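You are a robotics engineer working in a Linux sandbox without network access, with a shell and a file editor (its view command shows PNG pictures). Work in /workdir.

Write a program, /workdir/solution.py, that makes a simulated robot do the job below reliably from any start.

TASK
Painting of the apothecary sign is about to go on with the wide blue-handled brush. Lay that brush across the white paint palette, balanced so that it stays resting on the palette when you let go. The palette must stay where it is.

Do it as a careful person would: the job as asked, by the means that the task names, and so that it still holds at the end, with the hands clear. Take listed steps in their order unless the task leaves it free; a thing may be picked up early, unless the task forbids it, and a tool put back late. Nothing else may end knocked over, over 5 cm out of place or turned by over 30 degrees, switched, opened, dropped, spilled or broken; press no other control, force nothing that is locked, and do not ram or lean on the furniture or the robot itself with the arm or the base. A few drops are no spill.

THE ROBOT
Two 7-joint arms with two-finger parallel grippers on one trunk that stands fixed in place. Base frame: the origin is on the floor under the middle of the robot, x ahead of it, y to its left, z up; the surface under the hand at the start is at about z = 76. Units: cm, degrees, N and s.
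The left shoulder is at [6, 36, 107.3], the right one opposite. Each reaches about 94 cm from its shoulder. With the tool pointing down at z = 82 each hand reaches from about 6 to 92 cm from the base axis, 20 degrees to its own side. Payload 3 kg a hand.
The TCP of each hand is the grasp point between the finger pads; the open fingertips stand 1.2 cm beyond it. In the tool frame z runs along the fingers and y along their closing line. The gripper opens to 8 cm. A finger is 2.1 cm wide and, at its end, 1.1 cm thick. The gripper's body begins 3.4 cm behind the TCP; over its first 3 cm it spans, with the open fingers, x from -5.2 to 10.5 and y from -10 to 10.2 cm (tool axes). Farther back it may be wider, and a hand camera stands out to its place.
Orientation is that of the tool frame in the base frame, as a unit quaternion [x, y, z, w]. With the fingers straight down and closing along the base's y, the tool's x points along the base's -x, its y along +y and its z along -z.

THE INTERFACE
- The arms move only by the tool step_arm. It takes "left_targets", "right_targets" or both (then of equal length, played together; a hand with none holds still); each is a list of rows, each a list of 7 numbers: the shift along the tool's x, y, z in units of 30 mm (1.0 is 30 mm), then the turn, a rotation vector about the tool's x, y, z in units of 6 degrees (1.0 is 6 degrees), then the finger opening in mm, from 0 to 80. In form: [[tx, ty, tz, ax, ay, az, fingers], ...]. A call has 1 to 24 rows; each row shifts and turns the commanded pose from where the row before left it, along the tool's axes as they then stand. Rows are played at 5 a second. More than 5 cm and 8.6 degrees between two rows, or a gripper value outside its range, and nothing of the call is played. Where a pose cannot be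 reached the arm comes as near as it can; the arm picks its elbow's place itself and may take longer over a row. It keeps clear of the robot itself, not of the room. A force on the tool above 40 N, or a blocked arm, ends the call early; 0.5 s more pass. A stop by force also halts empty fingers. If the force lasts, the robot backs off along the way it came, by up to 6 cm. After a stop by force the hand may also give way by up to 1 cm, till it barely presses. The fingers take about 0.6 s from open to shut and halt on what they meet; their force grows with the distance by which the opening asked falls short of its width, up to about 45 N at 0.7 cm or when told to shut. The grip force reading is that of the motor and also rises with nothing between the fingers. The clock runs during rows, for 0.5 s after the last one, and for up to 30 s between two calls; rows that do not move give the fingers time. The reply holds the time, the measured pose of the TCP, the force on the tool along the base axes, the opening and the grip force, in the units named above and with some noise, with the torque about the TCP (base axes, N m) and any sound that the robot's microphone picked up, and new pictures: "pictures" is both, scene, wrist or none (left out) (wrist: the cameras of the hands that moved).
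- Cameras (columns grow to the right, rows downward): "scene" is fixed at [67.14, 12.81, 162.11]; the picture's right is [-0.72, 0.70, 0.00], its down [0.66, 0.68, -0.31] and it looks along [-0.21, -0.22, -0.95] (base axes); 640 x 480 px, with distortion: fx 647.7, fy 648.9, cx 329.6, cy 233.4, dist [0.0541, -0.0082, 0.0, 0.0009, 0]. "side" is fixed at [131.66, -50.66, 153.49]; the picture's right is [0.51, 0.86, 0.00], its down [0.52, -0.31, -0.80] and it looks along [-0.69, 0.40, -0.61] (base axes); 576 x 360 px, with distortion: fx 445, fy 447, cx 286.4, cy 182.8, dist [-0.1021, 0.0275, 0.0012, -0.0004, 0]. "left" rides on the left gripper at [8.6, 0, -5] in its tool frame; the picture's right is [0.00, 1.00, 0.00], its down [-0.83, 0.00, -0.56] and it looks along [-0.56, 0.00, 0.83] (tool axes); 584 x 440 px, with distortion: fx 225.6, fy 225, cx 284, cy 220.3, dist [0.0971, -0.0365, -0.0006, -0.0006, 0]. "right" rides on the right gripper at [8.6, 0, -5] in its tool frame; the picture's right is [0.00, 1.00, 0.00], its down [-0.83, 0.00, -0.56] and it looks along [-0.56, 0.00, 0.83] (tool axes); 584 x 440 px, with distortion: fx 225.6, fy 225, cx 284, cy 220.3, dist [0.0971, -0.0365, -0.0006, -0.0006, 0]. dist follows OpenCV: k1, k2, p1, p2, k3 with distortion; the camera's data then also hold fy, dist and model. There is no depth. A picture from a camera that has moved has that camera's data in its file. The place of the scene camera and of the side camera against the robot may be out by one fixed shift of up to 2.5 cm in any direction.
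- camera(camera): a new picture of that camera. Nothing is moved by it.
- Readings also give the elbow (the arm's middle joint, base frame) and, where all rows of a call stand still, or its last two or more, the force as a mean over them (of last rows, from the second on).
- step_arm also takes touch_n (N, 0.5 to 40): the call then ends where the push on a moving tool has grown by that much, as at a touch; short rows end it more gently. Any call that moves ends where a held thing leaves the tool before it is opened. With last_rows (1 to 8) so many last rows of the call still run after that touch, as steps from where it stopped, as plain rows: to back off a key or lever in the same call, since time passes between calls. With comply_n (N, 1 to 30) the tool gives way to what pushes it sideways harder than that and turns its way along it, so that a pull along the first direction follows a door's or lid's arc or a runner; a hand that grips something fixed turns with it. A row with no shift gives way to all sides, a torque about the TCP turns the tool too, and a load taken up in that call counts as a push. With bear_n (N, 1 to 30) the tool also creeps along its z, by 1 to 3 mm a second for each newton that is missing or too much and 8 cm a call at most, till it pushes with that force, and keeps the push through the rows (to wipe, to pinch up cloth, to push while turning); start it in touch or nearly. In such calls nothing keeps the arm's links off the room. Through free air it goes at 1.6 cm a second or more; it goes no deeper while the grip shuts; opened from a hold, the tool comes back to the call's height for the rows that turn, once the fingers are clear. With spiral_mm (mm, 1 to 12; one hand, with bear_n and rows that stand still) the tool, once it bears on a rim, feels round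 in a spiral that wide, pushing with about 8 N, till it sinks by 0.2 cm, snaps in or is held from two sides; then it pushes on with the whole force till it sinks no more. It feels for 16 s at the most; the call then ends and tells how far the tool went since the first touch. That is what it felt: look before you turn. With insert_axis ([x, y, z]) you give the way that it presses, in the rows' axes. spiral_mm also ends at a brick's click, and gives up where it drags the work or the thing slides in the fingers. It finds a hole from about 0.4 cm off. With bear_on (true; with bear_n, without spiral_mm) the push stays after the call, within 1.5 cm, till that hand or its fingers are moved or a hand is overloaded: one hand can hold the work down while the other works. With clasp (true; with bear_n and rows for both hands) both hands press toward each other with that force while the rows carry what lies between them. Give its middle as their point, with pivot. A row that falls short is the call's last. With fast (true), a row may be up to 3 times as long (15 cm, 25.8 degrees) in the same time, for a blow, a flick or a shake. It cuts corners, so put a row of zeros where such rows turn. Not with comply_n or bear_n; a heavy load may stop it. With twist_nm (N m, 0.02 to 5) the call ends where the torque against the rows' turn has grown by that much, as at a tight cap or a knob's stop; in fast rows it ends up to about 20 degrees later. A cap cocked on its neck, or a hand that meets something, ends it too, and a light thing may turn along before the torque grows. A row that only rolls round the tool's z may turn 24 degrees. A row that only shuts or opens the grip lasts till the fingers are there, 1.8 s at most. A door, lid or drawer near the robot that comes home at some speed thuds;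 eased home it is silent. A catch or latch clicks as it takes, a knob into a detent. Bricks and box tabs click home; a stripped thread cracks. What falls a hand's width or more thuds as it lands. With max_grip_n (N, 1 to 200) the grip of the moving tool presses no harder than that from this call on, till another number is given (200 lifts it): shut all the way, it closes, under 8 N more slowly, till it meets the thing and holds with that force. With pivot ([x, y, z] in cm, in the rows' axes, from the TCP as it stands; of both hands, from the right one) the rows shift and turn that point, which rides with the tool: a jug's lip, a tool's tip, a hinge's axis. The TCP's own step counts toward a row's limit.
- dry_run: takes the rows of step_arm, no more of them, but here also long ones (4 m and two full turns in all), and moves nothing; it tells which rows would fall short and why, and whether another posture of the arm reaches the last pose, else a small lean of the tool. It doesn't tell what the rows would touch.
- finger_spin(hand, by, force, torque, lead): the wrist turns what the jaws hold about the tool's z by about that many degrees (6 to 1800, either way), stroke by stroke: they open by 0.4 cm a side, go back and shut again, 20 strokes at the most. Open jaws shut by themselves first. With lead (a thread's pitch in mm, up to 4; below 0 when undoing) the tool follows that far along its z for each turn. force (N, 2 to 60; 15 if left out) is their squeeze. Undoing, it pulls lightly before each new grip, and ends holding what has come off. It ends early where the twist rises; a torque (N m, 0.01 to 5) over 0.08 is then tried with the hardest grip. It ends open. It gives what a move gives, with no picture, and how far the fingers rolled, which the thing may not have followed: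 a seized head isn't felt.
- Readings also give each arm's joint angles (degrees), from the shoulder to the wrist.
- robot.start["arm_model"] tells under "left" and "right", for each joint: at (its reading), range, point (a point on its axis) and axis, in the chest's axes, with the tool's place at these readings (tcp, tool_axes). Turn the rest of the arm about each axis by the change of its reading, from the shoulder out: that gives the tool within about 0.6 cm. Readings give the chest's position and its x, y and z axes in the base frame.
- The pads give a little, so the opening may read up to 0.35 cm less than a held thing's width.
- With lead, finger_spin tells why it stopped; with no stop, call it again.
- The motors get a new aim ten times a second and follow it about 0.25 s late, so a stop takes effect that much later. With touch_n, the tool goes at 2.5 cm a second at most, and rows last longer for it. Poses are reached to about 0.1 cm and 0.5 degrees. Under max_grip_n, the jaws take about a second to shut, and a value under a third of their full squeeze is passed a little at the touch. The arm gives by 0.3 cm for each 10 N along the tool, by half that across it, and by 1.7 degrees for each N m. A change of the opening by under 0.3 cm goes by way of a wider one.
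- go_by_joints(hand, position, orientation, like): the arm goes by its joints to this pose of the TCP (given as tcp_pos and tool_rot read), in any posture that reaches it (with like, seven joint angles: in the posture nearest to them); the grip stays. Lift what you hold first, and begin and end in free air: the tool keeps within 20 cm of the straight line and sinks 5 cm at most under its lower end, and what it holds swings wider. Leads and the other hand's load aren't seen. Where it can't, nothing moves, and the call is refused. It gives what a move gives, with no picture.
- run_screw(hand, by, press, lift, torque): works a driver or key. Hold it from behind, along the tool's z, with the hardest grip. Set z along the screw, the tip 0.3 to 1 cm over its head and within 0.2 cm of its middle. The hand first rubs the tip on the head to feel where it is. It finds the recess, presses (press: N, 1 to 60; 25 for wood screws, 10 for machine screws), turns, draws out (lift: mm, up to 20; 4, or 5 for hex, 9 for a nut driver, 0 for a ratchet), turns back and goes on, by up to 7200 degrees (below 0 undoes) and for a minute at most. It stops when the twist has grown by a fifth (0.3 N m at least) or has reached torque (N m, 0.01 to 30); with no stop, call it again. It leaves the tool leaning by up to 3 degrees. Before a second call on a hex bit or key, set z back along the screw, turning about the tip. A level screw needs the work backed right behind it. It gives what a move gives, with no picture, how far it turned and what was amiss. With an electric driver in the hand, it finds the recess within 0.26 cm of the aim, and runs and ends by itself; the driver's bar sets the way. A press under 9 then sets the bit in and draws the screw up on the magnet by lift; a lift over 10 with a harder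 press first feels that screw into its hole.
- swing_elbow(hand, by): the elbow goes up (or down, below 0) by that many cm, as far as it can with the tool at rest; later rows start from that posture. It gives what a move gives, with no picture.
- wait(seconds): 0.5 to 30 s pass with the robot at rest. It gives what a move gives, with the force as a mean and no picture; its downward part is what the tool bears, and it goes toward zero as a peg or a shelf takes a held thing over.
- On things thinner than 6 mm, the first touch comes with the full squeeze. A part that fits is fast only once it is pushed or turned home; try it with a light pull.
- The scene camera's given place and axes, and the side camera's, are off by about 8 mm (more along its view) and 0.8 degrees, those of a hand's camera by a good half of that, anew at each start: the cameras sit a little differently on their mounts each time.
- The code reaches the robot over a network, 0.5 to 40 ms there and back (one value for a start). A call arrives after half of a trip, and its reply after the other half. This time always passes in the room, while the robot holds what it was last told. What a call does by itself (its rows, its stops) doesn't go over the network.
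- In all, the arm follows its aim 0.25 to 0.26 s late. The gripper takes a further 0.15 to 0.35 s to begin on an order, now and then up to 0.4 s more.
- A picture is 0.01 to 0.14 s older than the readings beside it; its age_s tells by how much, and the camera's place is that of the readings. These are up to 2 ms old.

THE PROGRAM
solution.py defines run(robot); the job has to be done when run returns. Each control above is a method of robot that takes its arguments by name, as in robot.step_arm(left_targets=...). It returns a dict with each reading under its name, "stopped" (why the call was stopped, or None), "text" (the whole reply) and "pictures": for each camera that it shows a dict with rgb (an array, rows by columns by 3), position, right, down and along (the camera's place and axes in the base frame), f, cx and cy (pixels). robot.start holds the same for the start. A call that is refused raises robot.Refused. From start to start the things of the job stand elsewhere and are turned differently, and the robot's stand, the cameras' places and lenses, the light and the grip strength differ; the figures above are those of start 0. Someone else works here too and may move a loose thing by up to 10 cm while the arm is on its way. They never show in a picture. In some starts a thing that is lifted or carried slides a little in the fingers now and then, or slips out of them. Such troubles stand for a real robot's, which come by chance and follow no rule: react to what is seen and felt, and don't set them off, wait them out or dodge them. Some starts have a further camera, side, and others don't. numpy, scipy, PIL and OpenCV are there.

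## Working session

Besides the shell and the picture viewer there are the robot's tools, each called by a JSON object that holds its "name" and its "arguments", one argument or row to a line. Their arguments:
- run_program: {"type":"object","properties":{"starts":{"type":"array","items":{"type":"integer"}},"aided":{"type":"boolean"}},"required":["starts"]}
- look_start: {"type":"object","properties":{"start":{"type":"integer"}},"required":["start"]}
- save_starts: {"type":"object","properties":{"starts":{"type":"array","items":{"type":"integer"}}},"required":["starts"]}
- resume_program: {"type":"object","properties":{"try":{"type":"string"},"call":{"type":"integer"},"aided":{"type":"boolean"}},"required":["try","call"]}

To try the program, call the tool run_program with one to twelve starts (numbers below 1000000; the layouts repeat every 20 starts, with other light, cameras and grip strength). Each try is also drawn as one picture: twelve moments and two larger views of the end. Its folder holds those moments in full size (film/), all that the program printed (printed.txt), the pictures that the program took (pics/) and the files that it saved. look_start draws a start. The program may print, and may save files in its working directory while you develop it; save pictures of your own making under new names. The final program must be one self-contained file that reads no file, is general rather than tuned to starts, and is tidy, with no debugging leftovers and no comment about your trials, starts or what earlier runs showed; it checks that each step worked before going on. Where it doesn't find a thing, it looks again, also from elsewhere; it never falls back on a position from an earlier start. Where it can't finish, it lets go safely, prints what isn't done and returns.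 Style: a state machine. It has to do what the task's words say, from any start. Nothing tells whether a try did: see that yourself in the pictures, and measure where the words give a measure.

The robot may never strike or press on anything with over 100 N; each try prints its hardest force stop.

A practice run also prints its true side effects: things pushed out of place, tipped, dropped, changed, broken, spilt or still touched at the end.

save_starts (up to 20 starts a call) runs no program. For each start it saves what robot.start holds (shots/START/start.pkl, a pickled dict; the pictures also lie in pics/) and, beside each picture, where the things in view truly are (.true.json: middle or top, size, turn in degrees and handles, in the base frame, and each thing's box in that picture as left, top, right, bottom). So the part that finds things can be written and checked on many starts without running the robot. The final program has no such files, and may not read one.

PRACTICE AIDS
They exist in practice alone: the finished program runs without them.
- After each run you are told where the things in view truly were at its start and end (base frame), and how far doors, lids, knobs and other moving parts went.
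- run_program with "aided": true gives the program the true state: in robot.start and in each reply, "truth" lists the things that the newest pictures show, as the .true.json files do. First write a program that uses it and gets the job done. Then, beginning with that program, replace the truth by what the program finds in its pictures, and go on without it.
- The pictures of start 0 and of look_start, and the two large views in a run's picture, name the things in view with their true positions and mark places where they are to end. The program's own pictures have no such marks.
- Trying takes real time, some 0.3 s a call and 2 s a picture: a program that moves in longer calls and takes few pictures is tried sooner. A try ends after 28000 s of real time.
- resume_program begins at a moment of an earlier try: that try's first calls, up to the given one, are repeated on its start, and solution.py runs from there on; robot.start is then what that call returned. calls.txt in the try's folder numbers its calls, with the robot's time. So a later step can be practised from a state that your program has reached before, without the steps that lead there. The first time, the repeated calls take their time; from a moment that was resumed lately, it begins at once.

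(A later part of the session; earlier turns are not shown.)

```bash
cd /workdir; ls; ls dev; wc -l dev/*.py; cat dev/build.sh; cat dev/vision.py
```

```text
__pycache__
dev
pics
runs
shots
solution.py
start0
a.png
arms.py
arms_v2.py
build.sh
cal1.py
cal2.py
cal3.py
cal4.py
cal5.py
clut.py
control.py
control_v1.py
ed.py
hook_drop.py
hook_rag.py
hook_roll.py
job.py
job_v2.py
lib.py
logtail.py
ls.py
lsrag.sh
m0.png
m1.png
m1.py
m2.png
m2.py
m3.png
m3.py
m4.png
m4.py
m5.py
motion.py
r1.py
r2.py
reach2.py
rl.py
summ.py
t1.py
v.png
vision.py
vision_v1.py
vision_v2.py
zerr.py
   221 dev/arms.py
   222 dev/arms_v2.py
    18 dev/cal1.py
    32 dev/cal2.py
    31 dev/cal3.py
    30 dev/cal4.py
    28 dev/cal5.py
    24 dev/clut.py
   548 dev/control.py
   548 dev/control_v1.py
     8 dev/ed.py
    10 dev/hook_drop.py
    18 dev/hook_rag.py
    16 dev/hook_roll.py
   417 dev/job.py
   435 dev/job_v2.py
    22 dev/lib.py
    49 dev/logtail.py
    15 dev/ls.py
    15 dev/m1.py
    10 dev/m2.py
     7 dev/m3.py
    11 dev/m4.py
    27 dev/m5.py
    23 dev/motion.py
    13 dev/r1.py
    14 dev/r2.py
    15 dev/reach2.py
    11 dev/rl.py
     9 dev/summ.py
    13 dev/t1.py
   370 dev/vision.py
   351 dev/vision_v1.py
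   382 dev/vision_v2.py
    17 dev/zerr.py
  3980 total
cd /workdir/dev; if [ "$1" = final ]; then cat vision.py arms.py job.py > ../solution.py; else cat vision.py arms.py job.py logtail.py $1 > ../solution.py; fi; python3 -m py_compile ../solution.py
"""Lay the wide blue-handled brush across the white paint palette.

A state machine: survey the table, study the palette, pick the brush up by its
handle, carry it over, lower it by touch, let go and check how it rests.
Lengths are in cm and angles in degrees, in the base frame unless noted.
"""
from collections import Counter
from dataclasses import dataclass, replace
from itertools import product

import cv2
import numpy as np
from scipy.optimize import least_squares, minimize
from scipy.spatial.transform import Rotation

TABLE_Z = 76.0

# The brush; stations along it count from its middle toward the bristles.
BRUSH_HALF = 10.5
BRUSH_RADIUS = 0.7
COLLAR = 0.95               # where the blue handle meets the ferrule
COLLAR_RADIUS = 0.62
BRISTLES = 9.25             # middle of the tuft
BRISTLES_HALF_WIDTH = 1.25
HANDLE_LENGTH = BRUSH_HALF + COLLAR

# The palette: a rounded rectangle with two rows of three wells.
PALETTE_HALF = np.array([6.3, 4.13])
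PALETTE_HEIGHT = 1.2
WELL_RADIUS = 1.77
WELLS = [(a, b) for a in (-4.2, 0.0, 4.2) for b in (-1.9, 1.9)]

UP = np.array([0.0, 0.0, 1.0])


# ---------------------------------------------------------------- geometry

def wrap(angle, period=360.0):
    return (angle + period / 2) % period - period / 2


def heading(vector):
    return float(np.degrees(np.arctan2(vector[1], vector[0])))


def direction(yaw, pitch=0.0):
    yaw, pitch = np.radians([yaw, pitch])
    return np.array([np.cos(yaw) * np.cos(pitch), np.sin(yaw) * np.cos(pitch), np.sin(pitch)])


def turned(points, yaw):
    """Plane points turned about the origin."""
    c, s = direction(yaw)[:2]
    return np.asarray(points, float) @ np.array([[c, s], [-s, c]])


def at_height(point, z):
    return np.array([point[0], point[1], z], float)


def gap(a, b):
    """Distance between two points as seen from above."""
    return float(np.hypot(a[0] - b[0], a[1] - b[1]))


@dataclass
class Brush:
    middle: np.ndarray
    yaw: float              # from the handle toward the bristles
    pitch: float = 0.0      # positive with the bristles up

    def point(self, station):
        return self.middle + station * direction(self.yaw, self.pitch)

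    def local(self, points):
        """Plane points as (station, offset to the brush's left)."""
        return turned(np.asarray(points)[..., :2] - self.middle[:2], -self.yaw)

    def plane(self, local):
        return self.middle[:2] + turned(local, self.yaw)

    def covers(self, points, margin):
        """Whether plane points lie under the brush or within a margin of it."""
        station, aside = np.moveaxis(self.local(points), -1, 0)
        half_width = np.where(station > COLLAR, BRISTLES_HALF_WIDTH, BRUSH_RADIUS)
        return (np.abs(station) < BRUSH_HALF + margin) & (np.abs(aside) < half_width + margin)


@dataclass
class Palette:
    middle: np.ndarray      # of its top face
    yaw: float              # of its long side

    def inset(self, points):
        """How far plane points lie inside the rim (negative outside)."""
        local = turned(np.asarray(points)[..., :2] - self.middle[:2], -self.yaw)
        return np.min(PALETTE_HALF - np.abs(local), axis=-1)


# ------------------------------------------------------------------ vision

def project(picture, points):
    """Pixel columns and rows of points; far outside the picture where unseen."""
    offset = np.asarray(points, float) - picture["position"]
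    depth = np.maximum(offset @ picture["along"], 1e-3)
    x, y = offset @ picture["right"] / depth, offset @ picture["down"] / depth
    r2 = np.minimum(x * x + y * y, 10.0)
    k1, k2, p1, p2, k3 = picture.get("dist", (0.0,) * 5)
    gain = 1 + r2 * (k1 + r2 * (k2 + r2 * k3))
    u = (x * gain + 2 * p1 * x * y + p2 * (r2 + 2 * x * x)) * picture["f"] + picture["cx"]
    v = (y * gain + p1 * (r2 + 2 * y * y) + 2 * p2 * x * y) * picture.get("fy", picture["f"]) + picture["cy"]
    rows, columns = picture["rgb"].shape[:2]
    seen = r2 < 1.3 * (rows ** 2 + columns ** 2) / (2 * picture["f"]) ** 2
    return np.where(seen, u, -1e3), np.where(seen, v, -1e3)


def table_colour(picture):
    """The colour of the table: the bluish grey that fills most of every picture."""
    small = cv2.resize(picture["rgb"], None, fx=0.125, fy=0.125, interpolation=cv2.INTER_AREA)
    pixels = small.reshape(-1, 3).astype(np.float32) + 1
    grey = (pixels.min(1) > 0.6 * pixels.max(1)) & (pixels.max(1) > 50)
    if grey.any():
        pixels = pixels[grey]
    blueness = pixels[:, 2] / pixels[:, 0]
    low, high = np.percentile(blueness, [45, 80])
    pixels = pixels[(blueness >= low) & (blueness <= high)]
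    return pixels.mean(0)


class TopView:
    """A picture redrawn on a level plane, in colours relative to the table's."""

    def __init__(self, picture, centre, half, z, cell):
        self.eye = np.asarray(picture["position"], float)
        self.z, self.cell = z, cell
        self.origin = np.asarray(centre[:2], float) - half
        steps = np.arange(int(2 * half / cell) + 1) * cell
        self.xy = np.stack(np.meshgrid(self.origin[0] + steps, self.origin[1] + steps), axis=-1)
        u, v = project(picture, np.dstack([self.xy, np.full(self.xy.shape[:2], z)]))
        rows, columns = picture["rgb"].shape[:2]
        self.valid = (u >= 0) & (u <= columns - 1) & (v >= 0) & (v <= rows - 1)
        smooth = cv2.GaussianBlur(picture["rgb"].astype(np.float32), (0, 0), 0.6)
        self.rgb = cv2.remap(smooth / table_colour(picture), u.astype(np.float32), v.astype(np.float32),
                             cv2.INTER_LINEAR, borderMode=cv2.BORDER_REPLICATE)

    def sample(self, layer, points):
        """Values of a layer of this view at plane points; zero outside it."""
        points = np.asarray(points, float)
        cells = ((points[..., :2] - self.origin) / self.cell).astype(np.float32).reshape(1, -1, 2)
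        values = cv2.remap(layer.astype(np.float32, copy=False), cells, None, cv2.INTER_LINEAR)
        return values.reshape(points.shape[:-1] + layer.shape[2:])

    def gradient(self, blur):
        """Per channel, the relative change of brightness per cm along x and y."""
        level = np.log(cv2.GaussianBlur(self.rgb, (0, 0), blur / self.cell) + 0.25)
        inner = cv2.erode(self.valid.astype(np.uint8), np.ones((7, 7), np.uint8))[..., None]
        scale = inner / np.float32(8 * self.cell)
        return cv2.Sobel(level, cv2.CV_32F, 1, 0) * scale, cv2.Sobel(level, cv2.CV_32F, 0, 1) * scale


@dataclass
class Sighting:
    """Marks on the brush, given as points on their lines of sight."""
    eye: np.ndarray
    tip: np.ndarray
    collar: np.ndarray
    tuft: np.ndarray | None

    def misses(self, brush):
        """Offsets of a supposed brush from the lines of sight, across and along it."""
        axis = direction(brush.yaw, brush.pitch)
        outward = self.eye - brush.middle - ((self.eye - brush.middle) @ axis) * axis
        outward /= np.linalg.norm(outward)
        across = np.cross(axis, outward)
        misses = []
        for seen, station, radius, trust in ((self.tip, -BRUSH_HALF, 0.0, 0.4),
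                                             (self.collar, COLLAR, COLLAR_RADIUS, 1.0),
                                             (self.tuft, BRISTLES, 0.2, 1.0)):
            if seen is not None:
                sight = (seen - self.eye) / np.linalg.norm(seen - self.eye)
                miss = np.cross(brush.point(station) + radius * outward - self.eye, sight)
                misses += [miss @ np.cross(sight, across), trust * (miss @ across)]
        return np.array(misses)


def blue_bars(view, least_blue, shortest):
    """The long, slender blue patches of a view, as (thin end, thick end)."""
    red, green, blue = np.moveaxis(view.rgb, 2, 0)
    mask = view.valid & (blue - red > least_blue) & (blue > 1.12 * red) & (green > red)
    count, labels, stats, _ = cv2.connectedComponentsWithStats(mask.astype(np.uint8))
    for label in range(1, count):
        if not 2.5 < stats[label, cv2.CC_STAT_AREA] * view.cell ** 2 < 45.0:
            continue
        points = view.xy[labels == label]
        centre = points.mean(0)
        axis, normal = np.linalg.svd(points - centre, full_matrices=False)[2]
        along, across = (points - centre) @ axis, (points - centre) @ normal
        core = along[np.abs(across) < 0.2]
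        if len(core) > 20 and shortest < np.ptp(core) < 18.0 and across.std() < min(0.9, 0.13 * np.ptp(core)):
            ends = centre + core.min() * axis, centre + core.max() * axis
            yield ends if core.max() < -core.min() else ends[::-1]


def find_tuft(view, tip, collar):
    """The middle of the tan tuft of bristles that this handle points at, or None."""
    red, green, blue = np.moveaxis(view.rgb, 2, 0)
    local = turned(view.xy - collar, -heading(collar - tip)) * HANDLE_LENGTH / gap(tip, collar)
    window = (np.abs(local[..., 0] + COLLAR - BRISTLES) < 4.5) & (np.abs(local[..., 1]) < 2.4)
    tan = window & view.valid & (red - blue > 0.16) & (red > 1.2 * blue) & (green > 1.08 * blue) & (red > green)
    count, labels, stats, _ = cv2.connectedComponentsWithStats(tan.astype(np.uint8))
    if count < 2:
        return None
    tuft = labels == 1 + np.argmax(stats[1:, cv2.CC_STAT_AREA])
    rim = cv2.dilate(tuft.astype(np.uint8), np.ones((3, 3), np.uint8)).astype(bool)
    if not 2.5 < tuft.sum() * view.cell ** 2 < 14.0 or not view.valid[rim].all():
        return None
    return at_height(view.xy[tuft].mean(0), view.z)


def sight_brush(picture, near, radius, z, cell=0.1, yaw=None):
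    """The brush in a picture, or None.

    It is known by its bristles or, should they be out of view, by its expected yaw.
    """
    view = TopView(picture, near, radius + BRUSH_HALF + 2, z, cell)
    by_yaw = None
    for least_blue in (0.07, 0.13):
        for thin, thick in blue_bars(view, least_blue, 8.0):
            beyond = 0.03 * (thick - thin)
            if view.sample(view.valid, [thin - beyond, thick + beyond]).min() < 0.9:
                continue
            for tip, collar in ((thin, thick), (thick, thin)):
                sighting = Sighting(view.eye, at_height(tip, z), at_height(collar, z), find_tuft(view, tip, collar))
                if sighting.tuft is not None:
                    return sighting
                if by_yaw is None and yaw is not None and abs(wrap(heading(collar - tip) - yaw)) < 30:
                    by_yaw = sighting
    return by_yaw


def track_brush(picture, expected):
    """From close by, where the far end fades, the brush by its collar alone, or None.

    It keeps the height and pitch of the expected brush.
    """
    z = expected.point(COLLAR)[2] + COLLAR_RADIUS
    view = TopView(picture, expected.middle, 8, z, 0.05)
    for least_blue in (0.07, 0.04, 0.13):
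        for ends in blue_bars(view, least_blue, 3.0):
            back, collar = sorted(ends, key=lambda end: expected.local(end)[0])
            yaw = expected.yaw + wrap(heading(collar - back) - expected.yaw)
            if abs(yaw - expected.yaw) < 25 and abs(expected.local(collar)[1]) < 3:
                middle = collar - COLLAR * direction(yaw)[:2]
                return Brush(at_height(middle, expected.middle[2]), yaw, expected.pitch)
    return None


def fit_brush(sightings, z=None):
    """The brush that explains the sightings best, and its worst miss.

    With z it is taken to lie level at that height.
    """
    last = sightings[-1]

    def brush(v):
        return Brush(v[:3], v[3], v[4]) if z is None else Brush(at_height(v, z), v[3])

    guess = np.array([*last.collar, heading(last.collar - last.tip), 0.0])
    fit = least_squares(lambda v: np.concatenate([s.misses(brush(v)) for s in sightings]), guess)
    return brush(fit.x), float(np.abs(fit.fun).max())


def lying_brush(sightings):
    """The brush by sightings from two places, or None if they don't agree.

    Where they put it level on the table, it takes that known height.
    """
    brush, miss = fit_brush(sightings)
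    if miss > 0.5:
        return None
    z = TABLE_Z + BRUSH_RADIUS
    on_table = abs(brush.pitch) < 2.5 and brush.middle[2] < z + 0.35
    return fit_brush(sightings[-1:], z)[0] if on_table else brush


def palette_contours():
    """Points on the rim and round the wells, and the angles of their normals."""
    points, normals = [], []
    for side, (reach, span) in enumerate([PALETTE_HALF, PALETTE_HALF[::-1]] * 2):
        offsets = np.arange(0.8 - span, span - 0.7, 0.2)
        points.append(turned(np.c_[np.full_like(offsets, reach), offsets], 90 * side))
        normals.append(np.full_like(offsets, np.radians(90 * side)))
    angles = np.linspace(0, 2 * np.pi, 36, endpoint=False)
    for well in WELLS:
        points.append(well + WELL_RADIUS * np.c_[np.cos(angles), np.sin(angles)])
        normals.append(angles)
    return np.vstack(points), np.concatenate(normals)


def edge_field(view, blur):
    """Edge directions as doubled angles, so that faint and strong edges count alike."""
    gx, gy = view.gradient(blur)
    strength = (gx * gx + gy * gy).mean(2) + 0.12 ** 2
    return np.dstack([(gx * gx - gy * gy).mean(2) / strength, (2 * gx * gy).mean(2) / strength])


def is_white(view, palette):
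    """Whether the flat between the wells is colourless and no darker than the table."""
    spots = [(a, b) for a in (-5.7, -2.07, 2.07, 5.7) for b in (-3.5, 0.0, 3.5)]
    colours = view.sample(view.rgb, palette.middle[:2] + turned(spots, palette.yaw))
    return np.count_nonzero((colours.min(1) > 0.8) & (colours.min(1) > 0.8 * colours.max(1))) >= 4


def find_palette(picture, near, radius, least_match=0.52):
    """The palette in a picture, by the edges of its rim and wells, or None."""
    z = TABLE_Z + PALETTE_HEIGHT
    points, normals = palette_contours()

    def pattern(yaw):
        doubled = 2 * (normals + np.radians(yaw))
        return np.c_[np.cos(doubled), np.sin(doubled)] / len(normals)

    coarse = TopView(picture, near, radius + 8, z, 0.2)
    field = edge_field(coarse, 0.22)
    size = int(np.linalg.norm(PALETTE_HALF) / coarse.cell) + 1
    best = (-1.0, None)
    for yaw in range(0, 180, 4):
        cells = np.rint(turned(points, yaw) / coarse.cell).astype(int) + size
        kernel = np.zeros((2 * size + 1, 2 * size + 1, 2), np.float32)
        np.add.at(kernel, (cells[:, 1], cells[:, 0]), pattern(yaw))
        _, score, _, (column, row) = cv2.minMaxLoc(cv2.matchTemplate(field, kernel, cv2.TM_CCORR))
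        if score > best[0]:
            best = (score, [*coarse.xy[row + size, column + size], yaw, 1.0])

    fine = TopView(picture, best[1], 10, z, 0.1)
    field = edge_field(fine, 0.13)

    def mismatch(v):
        return -np.sum(fine.sample(field, v[:2] + v[3] * turned(points, v[2])) * pattern(v[2]))

    fits = []
    for scale in (0.95, 1.0, 1.05):
        start = np.array(best[1]) * [1, 1, 1, scale]
        simplex = np.vstack([start, start + np.diag([0.2, 0.2, 2.0, 0.02])])
        fits.append(minimize(mismatch, start, method="Nelder-Mead",
                             options={"initial_simplex": simplex, "xatol": 0.01, "fatol": 1e-3}))
    fit = min(fits, key=lambda f: f.fun)
    palette = Palette(at_height(fit.x, z), wrap(fit.x[2], 180))
    if -fit.fun < least_match or abs(fit.x[3] - 1) > 0.12 or not is_white(fine, palette):
        return None
    return palette


class Clearance:
    """How far each spot of the table is from the nearest thing on it."""

    def __init__(self, picture, centre, half, left_out):
        self.view = view = TopView(picture, centre, half, TABLE_Z + 0.8, 0.1)
        edges = np.hypot(*view.gradient(0.15)).max(2) > 0.4
        coloured = view.rgb.min(2) + 0.1 < 0.7 * (view.rgb.max(2) + 0.1)
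        clutter = (edges | coloured | ~view.valid) & ~left_out(view.xy)
        _, labels, stats, _ = cv2.connectedComponentsWithStats(clutter.astype(np.uint8))
        extent = np.hypot(stats[:, cv2.CC_STAT_WIDTH], stats[:, cv2.CC_STAT_HEIGHT]) * view.cell
        free = (labels == 0) | (extent[labels] < 3.2)       # specks of paint are no obstacle
        self.distance = cv2.distanceTransform(free.astype(np.uint8), cv2.DIST_L2, 5) * view.cell

    def crowding(self, points, wanted):
        """0 where all points have the wanted room, rising to 1 as they lose it."""
        lack = np.clip(1 - self.view.sample(self.distance, points) / wanted, 0, 1) ** 2
        return float(lack.max() + lack.mean()) / 2
```

```bash
cd /workdir; cat dev/arms.py
```

```text
# -------------------------------------------------------------------- arms

FINGERS_DOWN = Rotation.from_euler("x", 180, degrees=True)
FINGERTIP_CORNER = np.array([1.05, 1.75, 1.2])      # in the tool frame, while the handle is held
FINGER_CLEARANCE = 0.2      # kept between the fingertips and what the brush lies on
PAD_CORNER = np.array([1.05, 4.83, 0.98])           # outer corner of a dark pad, with the fingers wide
CAMERA_OFFSET = 8.6         # hand camera from the TCP, along the tool's x
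WIDE, AJAR, SHUT = 80, 26, 0                        # finger openings in mm
HANDLE_GRIP = (0.7, 1.9)    # finger gap that means the handle is held

CARRY_Z = TABLE_Z + 8.5
VIEW_Z = TABLE_Z + 20.0
HIGH_Z = TABLE_Z + 30.0
TABLE_MIDDLE = (62.0, 0.0)
TABLE_RADIUS = 35.0


@dataclass
class Pose:
    """A hand with its fingers down."""
    position: np.ndarray
    yaw: float              # heading of the camera's side of the hand
    lean: float = 0.0       # fingers tipped toward that side
    bank: float = 0.0       # fingers tipped to the left of it

    @property
    def angles(self):
        return np.array([self.yaw, self.lean, self.bank])

    @property
    def rotation(self):
        return Rotation.from_euler("ZXY", [self.yaw, self.bank, -self.lean], degrees=True) * FINGERS_DOWN

    def at(self, z):
        return replace(self, position=at_height(self.position, z))

    def shifted(self, offset):
        return replace(self, position=self.position + offset)

    def with_fingertips_at(self, z):
        return self.at(z + np.abs(self.rotation.as_matrix()[2]) @ FINGERTIP_CORNER)


@dataclass
class Grip:
    """How the brush sits in the hand, with the camera over its bristle end."""
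    station: float          # where the pads are on the brush
    lean: float             # of the hand while the brush is level

    def pose(self, brush):
        """The hand's pose for taking or leaving the brush as it lies."""
        pose = Pose(brush.point(self.station), brush.yaw, self.lean + brush.pitch)
        return pose.with_fingertips_at(pose.position[2] - BRUSH_RADIUS + FINGER_CLEARANCE)


class Arm:
    def __init__(self, robot, side, readings):
        self.robot, self.side, self.readings = robot, side, readings
        self.opening = WIDE
        self.brightest = 0.0                # of each pixel, in pictures of the wide-open fingers
        self.camera_error = np.zeros(3)     # from the camera's stated place to its true one, in the tool frame
        model = robot.start["arm_model"][side]
        joints, tool_z = np.array(model["point"]), np.array(model["tool_axes"][2])
        self.shoulder = robot.start["chest position"] + joints[1] @ np.array(robot.start["chest axes"])
        self.length = np.linalg.norm(joints[3] - joints[1]) + np.linalg.norm(joints[5] - joints[3])
        hand = model["tcp"] - joints[5]
        self.hand_length = hand @ tool_z
        self.hand_offset = np.linalg.norm(hand - self.hand_length * tool_z)
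        self.roll_sense = np.sign(np.dot(model["axis"][6], tool_z))
        self.roll_range = model["range"][6]
        self.note(robot.start)

    @property
    def position(self):
        return np.array(self.readings[self.side + "_tcp_pos"])

    @property
    def rotation(self):
        return Rotation.from_quat(self.readings[self.side + "_tool_rot"])

    @property
    def width(self):
        return self.readings[self.side + "_width"]

    @property
    def picture(self):
        """The newest picture of the hand camera, its place corrected."""
        picture = self.readings["pictures"][self.side]
        return dict(picture, position=picture["position"] + self.rotation.apply(self.camera_error))

    @property
    def pose(self):
        """The measured pose, its yaw counted on as the wrist is wound."""
        yaw, bank, pitch = (self.rotation * FINGERS_DOWN.inv()).as_euler("ZXY", degrees=True)
        wound = self.yaw_for_roll(self.position, self.readings[self.side + "_joint angles"][6])
        return Pose(self.position, wound + wrap(yaw - wound), -pitch, bank)

    def note(self, reply):
        self.readings.update(reply)
        if self.side in reply["pictures"] and self.width > 0.099 * WIDE:
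            self.calibrate(reply["pictures"][self.side])

    def calibrate(self, picture):
        """Work out the hand camera's true place from where it sees the corners of the two pads."""
        self.brightest = np.maximum(self.brightest, picture["rgb"].mean(2))
        level = np.log(self.brightest + 40).astype(np.float32)
        y, z = np.meshgrid(np.arange(2.6, 6.4, 0.025), np.arange(-1.5, 2.4, 0.025))
        pad = np.zeros((44, 24), np.float32)
        pattern = np.pad(pad, (0, 8), constant_values=1)
        corners = []
        for side in (-1, 1):
            face = np.dstack([np.full_like(y, PAD_CORNER[0]), side * y, z])
            u, v = project(picture, self.position + face @ self.rotation.as_matrix().T)
            seen = cv2.remap(level, u.astype(np.float32), v.astype(np.float32), cv2.INTER_LINEAR)
            _, match, _, (column, row) = cv2.minMaxLoc(cv2.matchTemplate(seen, pattern, cv2.TM_CCOEFF_NORMED))
            if match < 0.7:
                return
            corners.append(face[row + pad.shape[0], column + pad.shape[1]])
        stated = self.rotation.inv().apply(picture["position"] - self.position)
        scale = 2 * PAD_CORNER[1] / (corners[1][1] - corners[0][1])
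        self.camera_error = PAD_CORNER * [1, 0, 1] - scale * (np.mean(corners, axis=0) - stated) - stated

    def yaw_for_roll(self, position, roll):
        return heading(position - self.shoulder) + 180 - self.roll_sense * roll

    def spare_roll(self, pose):
        """Degrees left to the wrist's nearer stop, with the elbow up."""
        off_middle = wrap(pose.yaw - self.yaw_for_roll(pose.position, np.mean(self.roll_range)))
        return np.ptp(self.roll_range) / 2 - abs(off_middle)

    def spare_reach(self, pose):
        """How much farther the arm could stretch at this pose."""
        fingers = pose.rotation.apply(UP)
        span = pose.position - self.hand_length * fingers - self.shoulder
        along = span @ fingers
        return self.length - np.hypot(along, np.linalg.norm(span - along * fingers) - self.hand_offset)

    def within_reach(self, pose):
        """The pose, drawn toward the shoulder if need be."""
        inward = -direction(heading(pose.position - self.shoulder))
        return pose.shifted(max(0.0, 1.5 - self.spare_reach(pose)) * inward)

    def rows(self, poses, step, turn):
        """Rows that go straight from the present pose through the given ones."""
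        rows, start = [], self.pose
        for goal in poses:
            travel, turning = goal.position - start.position, goal.angles - start.angles
            count = int(max(np.linalg.norm(travel) / step, np.abs(turning).sum() / turn)) + 1
            path = [Pose(start.position + share * travel, *(start.angles + share * turning))
                    for share in np.linspace(0, 1, count + 1)]
            for before, after in zip(path, path[1:]):
                to_tool = before.rotation.inv()
                shift = to_tool.apply(after.position - before.position) / 3.0
                twist = (to_tool * after.rotation).as_rotvec(degrees=True) / 6.0
                rows.append([*shift.tolist(), *twist.tolist(), self.opening])
            start = goal
        return rows

    def route(self, *poses):
        """The poses, their yaws wound so that the arm can pass through them, or None."""
        middle = self.yaw_for_roll(poses[-1].position, np.mean(self.roll_range))
        off_middle = wrap(poses[-1].yaw - middle)
        for last in (middle + off_middle, middle + off_middle - np.copysign(360, off_middle)):
            wound = [replace(pose, yaw=last + wrap(pose.yaw - last)) for pose in poses]
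            try:
                reply = self.robot.dry_run(**{self.side + "_targets": self.rows(wound, 15.0, 30.0)[:24]})
            except self.robot.Refused:
                continue
            if "fall short" not in reply["text"]:
                return wound
        return None

    def play(self, rows, look, **options):
        """Play rows; tells why they were stopped, or None."""
        for first in range(0, len(rows), 24):
            last = first + 24 >= len(rows)
            reply = self.robot.step_arm(**{self.side + "_targets": rows[first:first + 24]},
                                        pictures="wrist" if look and last else "none", **options)
            self.note(reply)
            if reply["stopped"]:
                if look and not last:
                    self.look()
                return reply["stopped"]
        return None

    def pause(self, count):
        return [[0.0] * 6 + [self.opening]] * count

    def move(self, *poses, look=False, step=3.5, **options):
        return self.play(self.rows(poses, step, 8.0) + self.pause(2), look, **options)

    def nudge(self, pose, **options):
        """Move to a nearby pose without winding the wrist round."""
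        yaw = self.pose.yaw
        return self.move(replace(pose, yaw=yaw + wrap(pose.yaw - yaw)), **options)

    def travel(self, pose, look=False):
        """Rise, cross over and come down to a pose; False if the arm can't."""
        z = max(pose.position[2], min(self.position[2], VIEW_Z))
        if self.position[2] < z - 1:
            self.move(self.pose.at(z))
        route = self.route(pose.at(z), pose)
        return route is not None and not self.move(*route, look=look)

    def set_fingers(self, opening, look=False):
        self.opening = opening
        self.play(self.pause(3), look)

    def look(self):
        self.note(self.robot.camera(camera=self.side))
        return self.picture

    def park(self):
        """Go high up and out to the arm's own side."""
        spot = self.shoulder + [38.0, np.sign(self.shoulder[1]) * 6.0, 0.0]
        if gap(self.position, spot) > 3:
            self.travel(Pose(at_height(spot, HIGH_Z), 180.0))
```

```bash
cd /workdir; cat dev/job.py
```

```text
# ---------------------------------------------------------------- planning

GRIPS = [Grip(station, 0.0) for station in (-1, -2, -3, -4)] + [Grip(-3, lean) for lean in (3, 6, 9, 12, 15)]
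BRUSH_ENDS = [(-10.5, 0.0), (-9.5, 0.0), (-8.5, 0.0), (-7.5, 0.0)] + [
    (station, side) for station in (7.5, 9.0, 10.5) for side in (-1.25, 0.0, 1.25)]
BRUSH_WHOLE = BRUSH_ENDS + [(station, side) for station in (-6, -3, 0, 3, 6) for side in (-3.0, 0.0, 3.0)]
FINGERTIPS = [(station, side) for station in (-1.0, 0.0, 1.0) for side in (-2.4, 2.4)]


def rests_on_palette(palette, clearance):
    """Ways to lay the brush over the palette's middle with its ends free, as (cost, brush)."""
    middle = palette.middle + BRUSH_RADIUS * UP
    rests = []
    for yaw in palette.yaw + np.arange(0, 360, 4):
        skew = abs(wrap(yaw - palette.yaw, 180)) / 90
        for along, aside in product((-1.0, -0.5, 0.0, 0.5), (-0.6, 0.0, 0.6)):
            brush = Brush(middle + along * direction(yaw) + aside * direction(yaw + 90), yaw)
            crowding = clearance.crowding(brush.plane(BRUSH_ENDS), 1.8)
            rests.append((8 * crowding + 2 * skew + 0.6 * abs(along) + abs(aside), brush))
    return rests


def rests_on_table(near, clearance, arm):
    """Ways to put the brush on bare table, well within an arm's reach, as (cost, brush)."""
    rests = []
    for x, y, yaw in product(range(-18, 19, 3), range(-18, 19, 3), range(0, 360, 30)):
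        brush = Brush(at_height(near[:2] + [x, y], TABLE_Z + BRUSH_RADIUS), yaw)
        if arm.spare_reach(Pose(brush.middle, yaw)) > 8:
            rests.append((20 * clearance.crowding(brush.plane(BRUSH_WHOLE), 4.0) + np.hypot(x, y) / 10, brush))
    return rests


def strain(arm, pose, roll_needed):
    """A cost for coming near the limits of reach and wrist; infinite beyond them."""
    reach, roll = arm.spare_reach(pose), arm.spare_roll(pose)
    if reach < 0.4 or roll < roll_needed:
        return np.inf
    return 2 * max(0.0, 1.3 - reach) + max(0.0, 20 - roll) / 20


def best_rest(arm, grip, rests):
    """The cheapest of the rests that the arm reaches with this grip, as (cost, brush)."""
    best, yaw = (np.inf, None), arm.pose.yaw
    for cost, brush in sorted(rests, key=lambda rest: rest[0]):
        if cost >= best[0]:
            break
        cost += strain(arm, grip.pose(brush), 6.0) + abs(wrap(brush.yaw - yaw)) / 360
        if cost < best[0]:
            best = (cost, brush)
    return best


def ranked_grips(arm, brush, clearance, rests):
    """The grips by which the arm can take the brush, first those that suit a rest best."""
    costs = []
    for grip in GRIPS:
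        cost = (grip.station + 2) ** 2 / 4 + grip.lean / 8 + strain(arm, grip.pose(brush), -np.inf)
        cost += 3 * clearance.crowding(brush.plane(np.add(FINGERTIPS, [grip.station, 0])), 1.2)
        costs.append(cost + min(best_rest(arm, grip, rests)[0], 30.0))
    return [GRIPS[i] for i in np.argsort(costs) if np.isfinite(costs[i])]


class HeldBrush:
    """Follows the brush in the fingers by comparing hand pictures with the first."""

    def __init__(self, picture, hand, seen):
        self.picture, self.hand, self.seen = picture, hand, seen

    def update(self, grip, picture):
        """The grip as the picture shows it; unchanged if the handle can't be made out."""
        seen = track_brush(dict(self.picture, rgb=picture["rgb"]), self.seen)
        return grip if seen is None else replace(grip, station=seen.local(self.hand)[0])


# ----------------------------------------------------------- state machine

class GiveUp(Exception):
    pass


class Job:
    """Each state is a method that does one step, checks it and returns the next state."""

    VISITS = 14             # to any one state, before giving up

    def __init__(self, robot):
        self.robot = robot
        readings = {}
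        self.arms = [Arm(robot, side, readings) for side in ("left", "right")]
        self.layer = None           # the arm that lays the brush on the palette
        self.arm = None             # the arm at work
        self.palette = None
        self.round_palette = None   # the room round the palette
        self.brush = None           # as it was last seen lying
        self.round_brush = None     # the room round that place
        self.grip = None
        self.held = None
        self.rest = None            # where the brush is to be set down
        self.shunned = []           # yaws of rests that didn't work
        self.failures = 0           # of picks in a row
        self.visits = Counter()

    def run(self):
        state = self.survey
        try:
            while state is not None:
                self.visits[state.__name__] += 1
                if self.visits[state.__name__] > self.VISITS:
                    raise GiveUp(f"the step '{state.__name__}' keeps failing")
                state = state()
        except (GiveUp, self.robot.Refused) as reason:
            self.let_go()
            print(f"Not done: the brush is not known to rest on the palette; {reason}.")

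    # Helpers

    def other(self, arm):
        return self.arms[1 - self.arms.index(arm)]

    def holding(self):
        return self.arm.opening == SHUT and HANDLE_GRIP[0] < self.arm.width < HANDLE_GRIP[1]

    def fixed_pictures(self):
        for name in ("scene", "side"):
            if name in self.robot.start["pictures"]:
                yield self.robot.camera(camera=name)["pictures"][name]

    def views(self):
        """Ever more thorough looks at the table."""
        yield from self.fixed_pictures()
        for arm in self.arms:
            arm.park()
        yield from self.fixed_pictures()
        for arm in sorted(self.arms, key=lambda a: a is not self.arm):
            outward = np.sign(arm.shoulder[1])
            for x, y, yaw in ((58, 5, 180), (72, 8, 180), (42, 5, 180), (60, 5, 180 + 90 * outward)):
                if arm.travel(Pose(np.array([x, y * outward, HIGH_Z - 4]), yaw), look=True):
                    yield arm.picture
            arm.park()

    def search(self, detect, name):
        for picture in self.views():
            found = detect(picture)
            if found is not None:
                return found
        raise GiveUp(f"the {name} can't be found")

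    def locate_palette(self):
        self.palette = self.search(lambda p: find_palette(p, TABLE_MIDDLE, TABLE_RADIUS), "palette")

    def locate_brush(self):
        z = TABLE_Z + BRUSH_RADIUS
        sighting = self.search(lambda p: sight_brush(p, TABLE_MIDDLE, TABLE_RADIUS, z, 0.15), "brush")
        self.brush = fit_brush([sighting], z)[0]

    def look_from_aside(self):
        """Take a hand picture of the brush from high up and to one side; False if the arm can't."""
        arm, brush = self.arm, self.brush
        arm.opening = WIDE
        spot = brush.plane([12 - CAMERA_OFFSET, np.copysign(9.0, brush.local(arm.shoulder)[1])])
        return arm.travel(arm.within_reach(Pose(at_height(spot, VIEW_Z), brush.yaw)), look=True)

    def palette_rests(self):
        return [(cost, brush) for cost, brush in rests_on_palette(self.palette, self.round_palette)
                if all(abs(wrap(brush.yaw - yaw)) > 6 for yaw in self.shunned)]

    def table_rests(self):
        return rests_on_table(self.brush.middle, self.round_brush, self.layer)

    def plan_rest(self, rests):
        """Choose where to set the held brush down; gives the hand's pose there, or None."""
        self.grip = self.held.update(self.grip, self.arm.picture)
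        self.rest = best_rest(self.arm, self.grip, rests)[1]
        return None if self.rest is None else self.grip.pose(self.rest)

    def lower_by_touch(self, z, force=2.5):
        """Sink to a height unless something is felt first; tells whether it was."""
        return bool(self.arm.move(self.arm.pose.at(z), step=0.08, touch_n=force))

    def back_off(self):
        """Open the fingers a little and draw the hand straight up."""
        self.arm.set_fingers(max(AJAR, self.arm.opening))
        self.arm.move(self.arm.pose.at(max(CARRY_Z, self.arm.position[2])), step=1.5)

    def put_on_table(self):
        """Set the held brush down on bare table, or failing that where it is, and let go."""
        arm = self.arm
        arm.move(arm.pose.at(max(CARRY_Z, arm.position[2])), look=True)
        pose = self.plan_rest(self.table_rests())
        if pose is not None:
            arm.travel(pose.at(CARRY_Z))
        if self.holding() and not arm.move(arm.pose.with_fingertips_at(TABLE_Z + 1.8), step=0.3, touch_n=3.0):
            self.lower_by_touch(arm.position[2] - 2.5)
        self.back_off()

    def let_go(self):
        """End safely: put down what is held and take the hand away."""
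        if self.arm is None:
            return
        try:
            if self.holding():
                self.put_on_table()
            else:
                self.back_off()
            self.arm.park()
        except self.robot.Refused as reason:
            print(f"The hand could not be withdrawn: {reason}")

    # States

    def survey(self):
        """Find palette and brush roughly and pick the arm that is nearer to the palette."""
        self.locate_palette()
        self.layer = self.arm = min(self.arms, key=lambda arm: gap(arm.shoulder, self.palette.middle))
        self.other(self.arm).park()
        self.locate_brush()
        return self.study_palette

    def study_palette(self):
        """Measure the palette and the room round it with the hand camera."""
        arm = self.arm
        outward = heading(self.palette.middle - arm.shoulder)
        spot = at_height(self.palette.middle, VIEW_Z + 2) - 4 * direction(outward)
        if not arm.travel(arm.within_reach(Pose(spot, outward + 180)), look=True):
            raise GiveUp("the hand can't get above the palette")
        palette = find_palette(arm.picture, self.palette.middle, 14)
        if palette is None:
            return self.survey
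        shift, self.palette = gap(palette.middle, self.palette.middle), palette
        if shift > 5:
            return self.study_palette
        self.round_palette = Clearance(arm.picture, palette.middle, 24, lambda xy: palette.inset(xy) > -1.6)
        return self.aim

    def find_brush(self):
        self.locate_brush()
        return self.aim

    def aim(self):
        """Measure the brush from two places, plan the grip and hover over it."""
        arm, z = self.arm, TABLE_Z + BRUSH_RADIUS
        if not self.look_from_aside():
            return self.change_hands
        high = arm.picture
        first = sight_brush(high, self.brush.middle, 14, z, yaw=self.brush.yaw)
        if first is None:
            return self.find_brush
        expected, brush = self.brush, fit_brush([first], z)[0]
        self.brush = brush
        if gap(brush.middle, expected.middle) > 4.5:
            return self.aim

        arm.nudge(arm.within_reach(Pose(at_height(brush.point(2.0), CARRY_Z + 1), brush.yaw)), look=True)
        second = sight_brush(arm.picture, brush.middle, 12, z, yaw=brush.yaw)
        brush = second and lying_brush([first, second])
        if brush is None:
            return self.aim
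        self.brush = brush

        self.round_brush = Clearance(high, brush.middle, 30, lambda xy: brush.covers(xy, 1.2))
        rests = self.palette_rests() if arm is self.layer else self.table_rests()
        grips = ranked_grips(arm, brush, self.round_brush, rests)
        for grip in grips[max(0, self.failures - 1):] + grips:
            pose = grip.pose(brush)
            route = arm.route(pose.shifted(4 * UP), pose)
            if route is not None and abs(route[0].yaw - arm.pose.yaw) < 90:
                self.grip, arm.opening = grip, AJAR
                arm.move(route[0])
                return self.reach_down
        return self.change_hands

    def change_hands(self):
        """The brush is out of this arm's reach, or is due to the other: let that take over."""
        self.arm.park()
        self.arm = self.other(self.arm)
        return self.aim

    def reach_down(self):
        """Come down round the handle, see that it is still there and centre the fingers on it."""
        arm = self.arm
        by_feel = self.failures >= 2
        z = self.grip.pose(self.brush).position[2]
        if arm.move(arm.pose.at(z + 0.6), step=0.3, touch_n=3.0) or self.lower_by_touch(z - 0.8 * by_feel):
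            z = arm.position[2] + FINGER_CLEARANCE
            arm.move(arm.pose.at(z))
        seen = track_brush(arm.look(), self.brush)
        if seen is None:
            return self.grasp if by_feel else self.retry
        station, aside = seen.local(arm.position)
        if abs(station - self.grip.station) > 1.5 or abs(aside) > 0.8 or abs(seen.yaw - self.brush.yaw) > 12:
            return self.retry
        too_low = 0.0 if by_feel else max(0.0, z - arm.position[2])
        if abs(aside) > 0.15 or too_low > 0.07:
            arm.move(arm.pose.shifted(too_low * UP - aside * direction(seen.yaw + 90)))
        return self.grasp

    def grasp(self):
        """Close on the handle and note how it sits in the fingers."""
        arm = self.arm
        arm.set_fingers(SHUT, look=True)
        if not self.holding():
            return self.retry
        self.held = HeldBrush(arm.picture, arm.position, track_brush(arm.picture, self.brush) or self.brush)
        return self.lift

    def retry(self):
        self.failures += 1
        self.back_off()
        return self.aim

    def lift(self):
        arm = self.arm
        arm.move(arm.pose.at(max(CARRY_Z, arm.position[2] + 4)), step=1.2, look=True)
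        if not self.holding():
            self.failures += 1
            return self.recover
        self.failures = 0
        return self.carry if arm is self.layer else self.set_aside

    def set_aside(self):
        """Put the brush down, for the laying arm to take it up afresh."""
        self.put_on_table()
        return self.recover

    def recover(self):
        """The brush has left the fingers: get clear and look for it."""
        arm, z = self.arm, TABLE_Z + BRUSH_RADIUS
        self.back_off()
        arm.opening = WIDE
        arm.move(arm.pose.at(max(VIEW_Z, arm.position[2])), look=True)
        sighting = sight_brush(arm.picture, arm.position, 15, z, yaw=arm.pose.yaw)
        if sighting is None:
            self.locate_brush()
        else:
            self.brush = fit_brush([sighting], z)[0]
        return self.aim if arm is self.layer else self.change_hands

    def carry(self):
        """Bring the brush beside the palette, where it doesn't hide it, and measure that again."""
        arm = self.arm
        pose = self.plan_rest(self.palette_rests())
        if pose is None:
            return self.set_aside
        aside = np.copysign(6.5, self.rest.local(arm.shoulder)[1]) * direction(pose.yaw + 90)
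        route = arm.route(pose.shifted(aside).at(CARRY_Z), pose)
        if route is None:
            self.shunned.append(self.rest.yaw)
            return self.carry
        stopped = arm.move(route[0], step=2.5, look=True)
        if not self.holding():
            return self.recover
        if stopped:
            return self.lift
        planned = self.palette
        self.palette = find_palette(arm.picture, planned.middle, 4, 0.45)
        if self.palette is None:
            self.locate_palette()
            return self.lift
        moved = gap(self.palette.middle, planned.middle) > 2 or abs(wrap(self.palette.yaw - planned.yaw, 180)) > 8
        return self.carry if moved else self.line_up

    def line_up(self):
        """Bring the brush close over its place."""
        arm = self.arm
        pose = self.plan_rest([rest for rest in self.palette_rests() if abs(wrap(rest[1].yaw - self.rest.yaw)) < 20])
        if pose is None:
            return self.carry
        arm.nudge(pose.at(max(arm.position[2], pose.position[2] + 1.2)), step=2.0)
        if self.holding():
            arm.nudge(pose.at(pose.position[2] + 1.2), step=0.5, touch_n=3.0, look=True)
        if not self.holding():
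            return self.recover
        grip = self.held.update(self.grip, arm.picture)
        return self.line_up if abs(grip.station - self.grip.station) > 0.4 else self.lower

    def lower(self):
        """Set the brush down by touch and let go."""
        arm = self.arm
        z = self.grip.pose(self.rest).position[2]
        touched = self.lower_by_touch(z - 0.8)
        if touched and self.holding() and arm.position[2] > z + 0.4:
            touched = self.lower_by_touch(z - 0.8)
        if not self.holding():
            return self.recover
        if not touched:
            return self.lift
        self.back_off()
        self.brush = self.rest
        return self.check

    def check(self):
        """See from aside and from one end that the brush lies level over the palette's middle."""
        arm, z = self.arm, self.rest.middle[2]
        self.look_from_aside()
        first = sight_brush(arm.picture, self.brush.middle, 8, z, yaw=self.brush.yaw)
        palette = find_palette(arm.picture, self.palette.middle, 4, 0.45) or self.palette
        if gap(palette.middle, self.palette.middle) > 2:
            raise GiveUp("the palette has shifted")
        station, lean = (10.0, 0.0) if self.brush.local(arm.shoulder)[0] > 0 else (-4.0, 30.0)
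        arm.nudge(arm.within_reach(Pose(at_height(self.brush.point(station), CARRY_Z + 3), self.brush.yaw, lean)),
                  look=True)
        second = sight_brush(arm.picture, self.brush.middle, 8, z, yaw=self.brush.yaw)
        if first is None or second is None:
            return self.recover
        self.brush = fit_brush([second], z)[0]
        if palette.inset(fit_brush([first], z)[0].middle) < 2.0 or abs(fit_brush([first, second])[0].pitch) > 4:
            self.shunned.append(self.rest.yaw)
            return self.aim
        return self.finish

    def finish(self):
        self.arm.park()
        print("Done: the brush rests across the palette.")


def run(robot):
    Job(robot).run()
```

```bash
cd /workdir; sh dev/build.sh; cat dev/logtail.py; cat dev/ls.py; cat dev/rl.py; cat dev/lib.py; ls runs | tail -5
```

```text
# ======== development logger (not part of the final program)
import functools as _ft, pickle as _pk
_LOG=open('log.txt','w'); _S={'T':{}, 'n':0}
def _f(x):
    if isinstance(x,Brush): return 'Brush(%.1f %.1f %.1f y%.0f p%.1f)'%(*x.middle,wrap(x.yaw),x.pitch)
    if isinstance(x,Palette): return 'Pal(%.1f %.1f y%.0f)'%(*x.middle[:2],x.yaw)
    if isinstance(x,Grip): return 'Grip(%.2f l%.0f)'%(x.station,x.lean)
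    if isinstance(x,Sighting): return 'Sight(L%.1f b%d)'%(gap(x.tip,x.collar),x.tuft is not None)
    if isinstance(x,tuple): return ' '.join(map(_f,x))
    if isinstance(x,float): return '%.2f'%x
    return str(x)
def _w(*a): print(*a,file=_LOG,flush=True)
def _trace(fn):
    @_ft.wraps(fn)
    def g(*a,**k):
        r=fn(*a,**k); _w('      ',fn.__name__,_f(r)); return r
    return g
fit_brush=_trace(fit_brush); track_brush=_trace(track_brush); find_palette=_trace(find_palette); sight_brush=_trace(sight_brush); HeldBrush.update=_trace(HeldBrush.update); lying_brush=_trace(lying_brush)
for _n,_fn in list(vars(Job).items()):
    if callable(_fn) and _fn.__code__.co_argcount==1 and _n not in ('run','holding','fixed_pictures','views','palette_rests','table_rests','back_off','look_from_aside','by_way_of_table'):
        def _mk(fn):
            @_ft.wraps(fn)
            def g(self):
                _w('STATE',fn.__name__,_f(self.grip),_f(getattr(self,'rest',None))); return fn(self)
            return g
        setattr(Job,_n,_mk(_fn))
class _Spy:
    def __init__(s,r): s.r=r; s.start={k:v for k,v in r.start.items() if k!='truth'}; s.Refused=r.Refused
    def __getattr__(s,n):
        def g(**k):
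            L=getattr(s.r,n)(**k); _S['n']+=1
            if n=='dry_run':
                if 'short' in L['text']: _w('   dry',L['text'][:150])
                return L
            for t in L.get('truth',None) or []: _S['T'][t['name']]=t
            b=_S['T'].get('varnish brush'); h='left' if 'left_targets' in k else 'right'; msg=''
            if b and L.get('pictures'):
                msg='| B %s %s %s'%(b['centre'],b['yaw'],b['tilt'])+' ft%s'%b['foot_top_z']
                if h+'_tcp_pos' in L: msg+=' in tool %s'%np.round(Rotation.from_quat(L[h+'_tool_rot']).inv().apply(np.array(b['centre'])-L[h+'_tcp_pos']),1)
            if h+'_tcp_pos' in L: _w('  #%d'%_S['n'],L['t'],h[0],L[h+'_tcp_pos'],'q7',L[h+'_joint angles'][6],'w',L[h+'_width'],L[h+'_gripper_force'],'fz',L[h+'_contact_force'][2],msg,(L['stopped'] or '').replace('the force on the tool changed by as much as was asked','TOUCH').replace('stopped in ','').split('; the commanded')[0][:130],L.get('sound',''))
            else: _w('  #%d'%_S['n'],n,k,msg)
            if L.get('pictures'): _S.setdefault('pics',[]).append((_S['n'],{c:{a:v for a,v in p.items() if a!='rgb'} for c,p in L['pictures'].items()},b))
            return {a:v for a,v in L.items() if a!='truth'}
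        return g
def run(robot):
    Job(_Spy(robot)).run()
    _pk.dump(_S.get('pics'),open('pics.pkl','wb'))
import sys,re,glob,numpy as np
from lib import load
for d in sorted(glob.glob('/workdir/runs/%s_*'%sys.argv[1]),key=lambda d:int(d.split('start')[1])):
    s=int(d.split('start')[1]); L=open(d+'/log.txt').read()
    st=[m for m in re.findall(r'STATE (\w+)',L) if m not in('survey','locate_palette','study_palette')][1:]
    held=re.findall(r' w (1\.\d+|0\.[5-9]\d*) (\S+) .*?B \[.*?\] \S+ (\d+) ft\[(\S+), (\S+)\] in tool \[(.*?)\]',L)
    g=re.findall(r'STATE grasp Grip\((.*?)\)',L)
    B=re.findall(r'B \[(.*?)\] (\S+) (\d+) ft',L)
    P=np.array(load(s%20)[1]['paint palette']['centre'])
    print(s,' '.join(x[:4] for x in st),g)
    print('    rolls',re.findall(r' roll (\S+)',L),end='')
    if B:
        e=np.array(eval(B[-1][0]))-P
        print('    end',np.round(e,1),B[-1][1],'tilt',B[-1][2],'| held',' ; '.join('%s t%s %s'%(h[0],h[2],' '.join(h[5].split())) for h in held),'F',held[0][1] if held else '')
    for m in re.findall(r'.*(?:row \d+ \(\w+ hand\): (?!TOUCH)|thud|click).*',L): print('    !',m[-150:])
from lib import *
import os
def runpics(d):
    "pictures of a logged run: list of (call number, camera, picture, truth)"
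    meta=pickle.load(open(d+'/pics.pkl','rb')); out=[]; used={}
    files={c:sorted(glob.glob(f'{d}/pics/*_{c}.png'))[1:] for c in ('scene','side','left','right')}
    for n,cams,b in meta:
        for c,m in cams.items():
            k=used.get(c,0); used[c]=k+1
            if k<len(files[c]): out.append((n,c,dict(m,rgb=cv2.imread(files[c][k])[...,::-1].copy()),b))
    return out
import pickle,json,glob,numpy as np,cv2
def load(i):
    s=pickle.load(open(f'/workdir/shots/{i}/start.pkl','rb'))
    T={}
    for f in glob.glob(f'/workdir/shots/{i}/pics/*.true.json'):
        for t in json.load(open(f))['things']: T[t['name']]=t
    return s,T
def loadpic(p):
    d=json.load(open(p[:-4]+'.json')); d['rgb']=cv2.imread(p)[...,::-1].copy()
    for k in ('position','right','down','along','dist'): d[k]=np.array(d[k],float)
    return d
def project(c,P):
    d=np.asarray(P,float)-c['position']; z=d@c['along']; x=d@c['right']/z; y=d@c['down']/z
    k1,k2,p1,p2,k3=c['dist']; r=x*x+y*y; g=1+r*(k1+r*(k2+r*k3))
    u=x*g+2*p1*x*y+p2*(r+2*x*x); v=y*g+p1*(r+2*y*y)+2*p2*x*y
    u=u*c['f']+c['cx']; v=v*c['fy']+c['cy']
    bad=(z<=0)|(r>2.8)
    return np.where(bad,-1e4,u),np.where(bad,-1e4,v)
def rect(c,x0,x1,y0,y1,z,res):
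    X,Y=np.meshgrid(np.arange(x0,x1,res),np.arange(y1,y0,-res))
    u,v=project(c,np.stack([X,Y,np.full_like(X,z)],-1))
    return cv2.remap(c['rgb'],u.astype('f4'),v.astype('f4'),cv2.INTER_CUBIC)
017_start66
017_start72
017_start74
017_start76
017_start78
```

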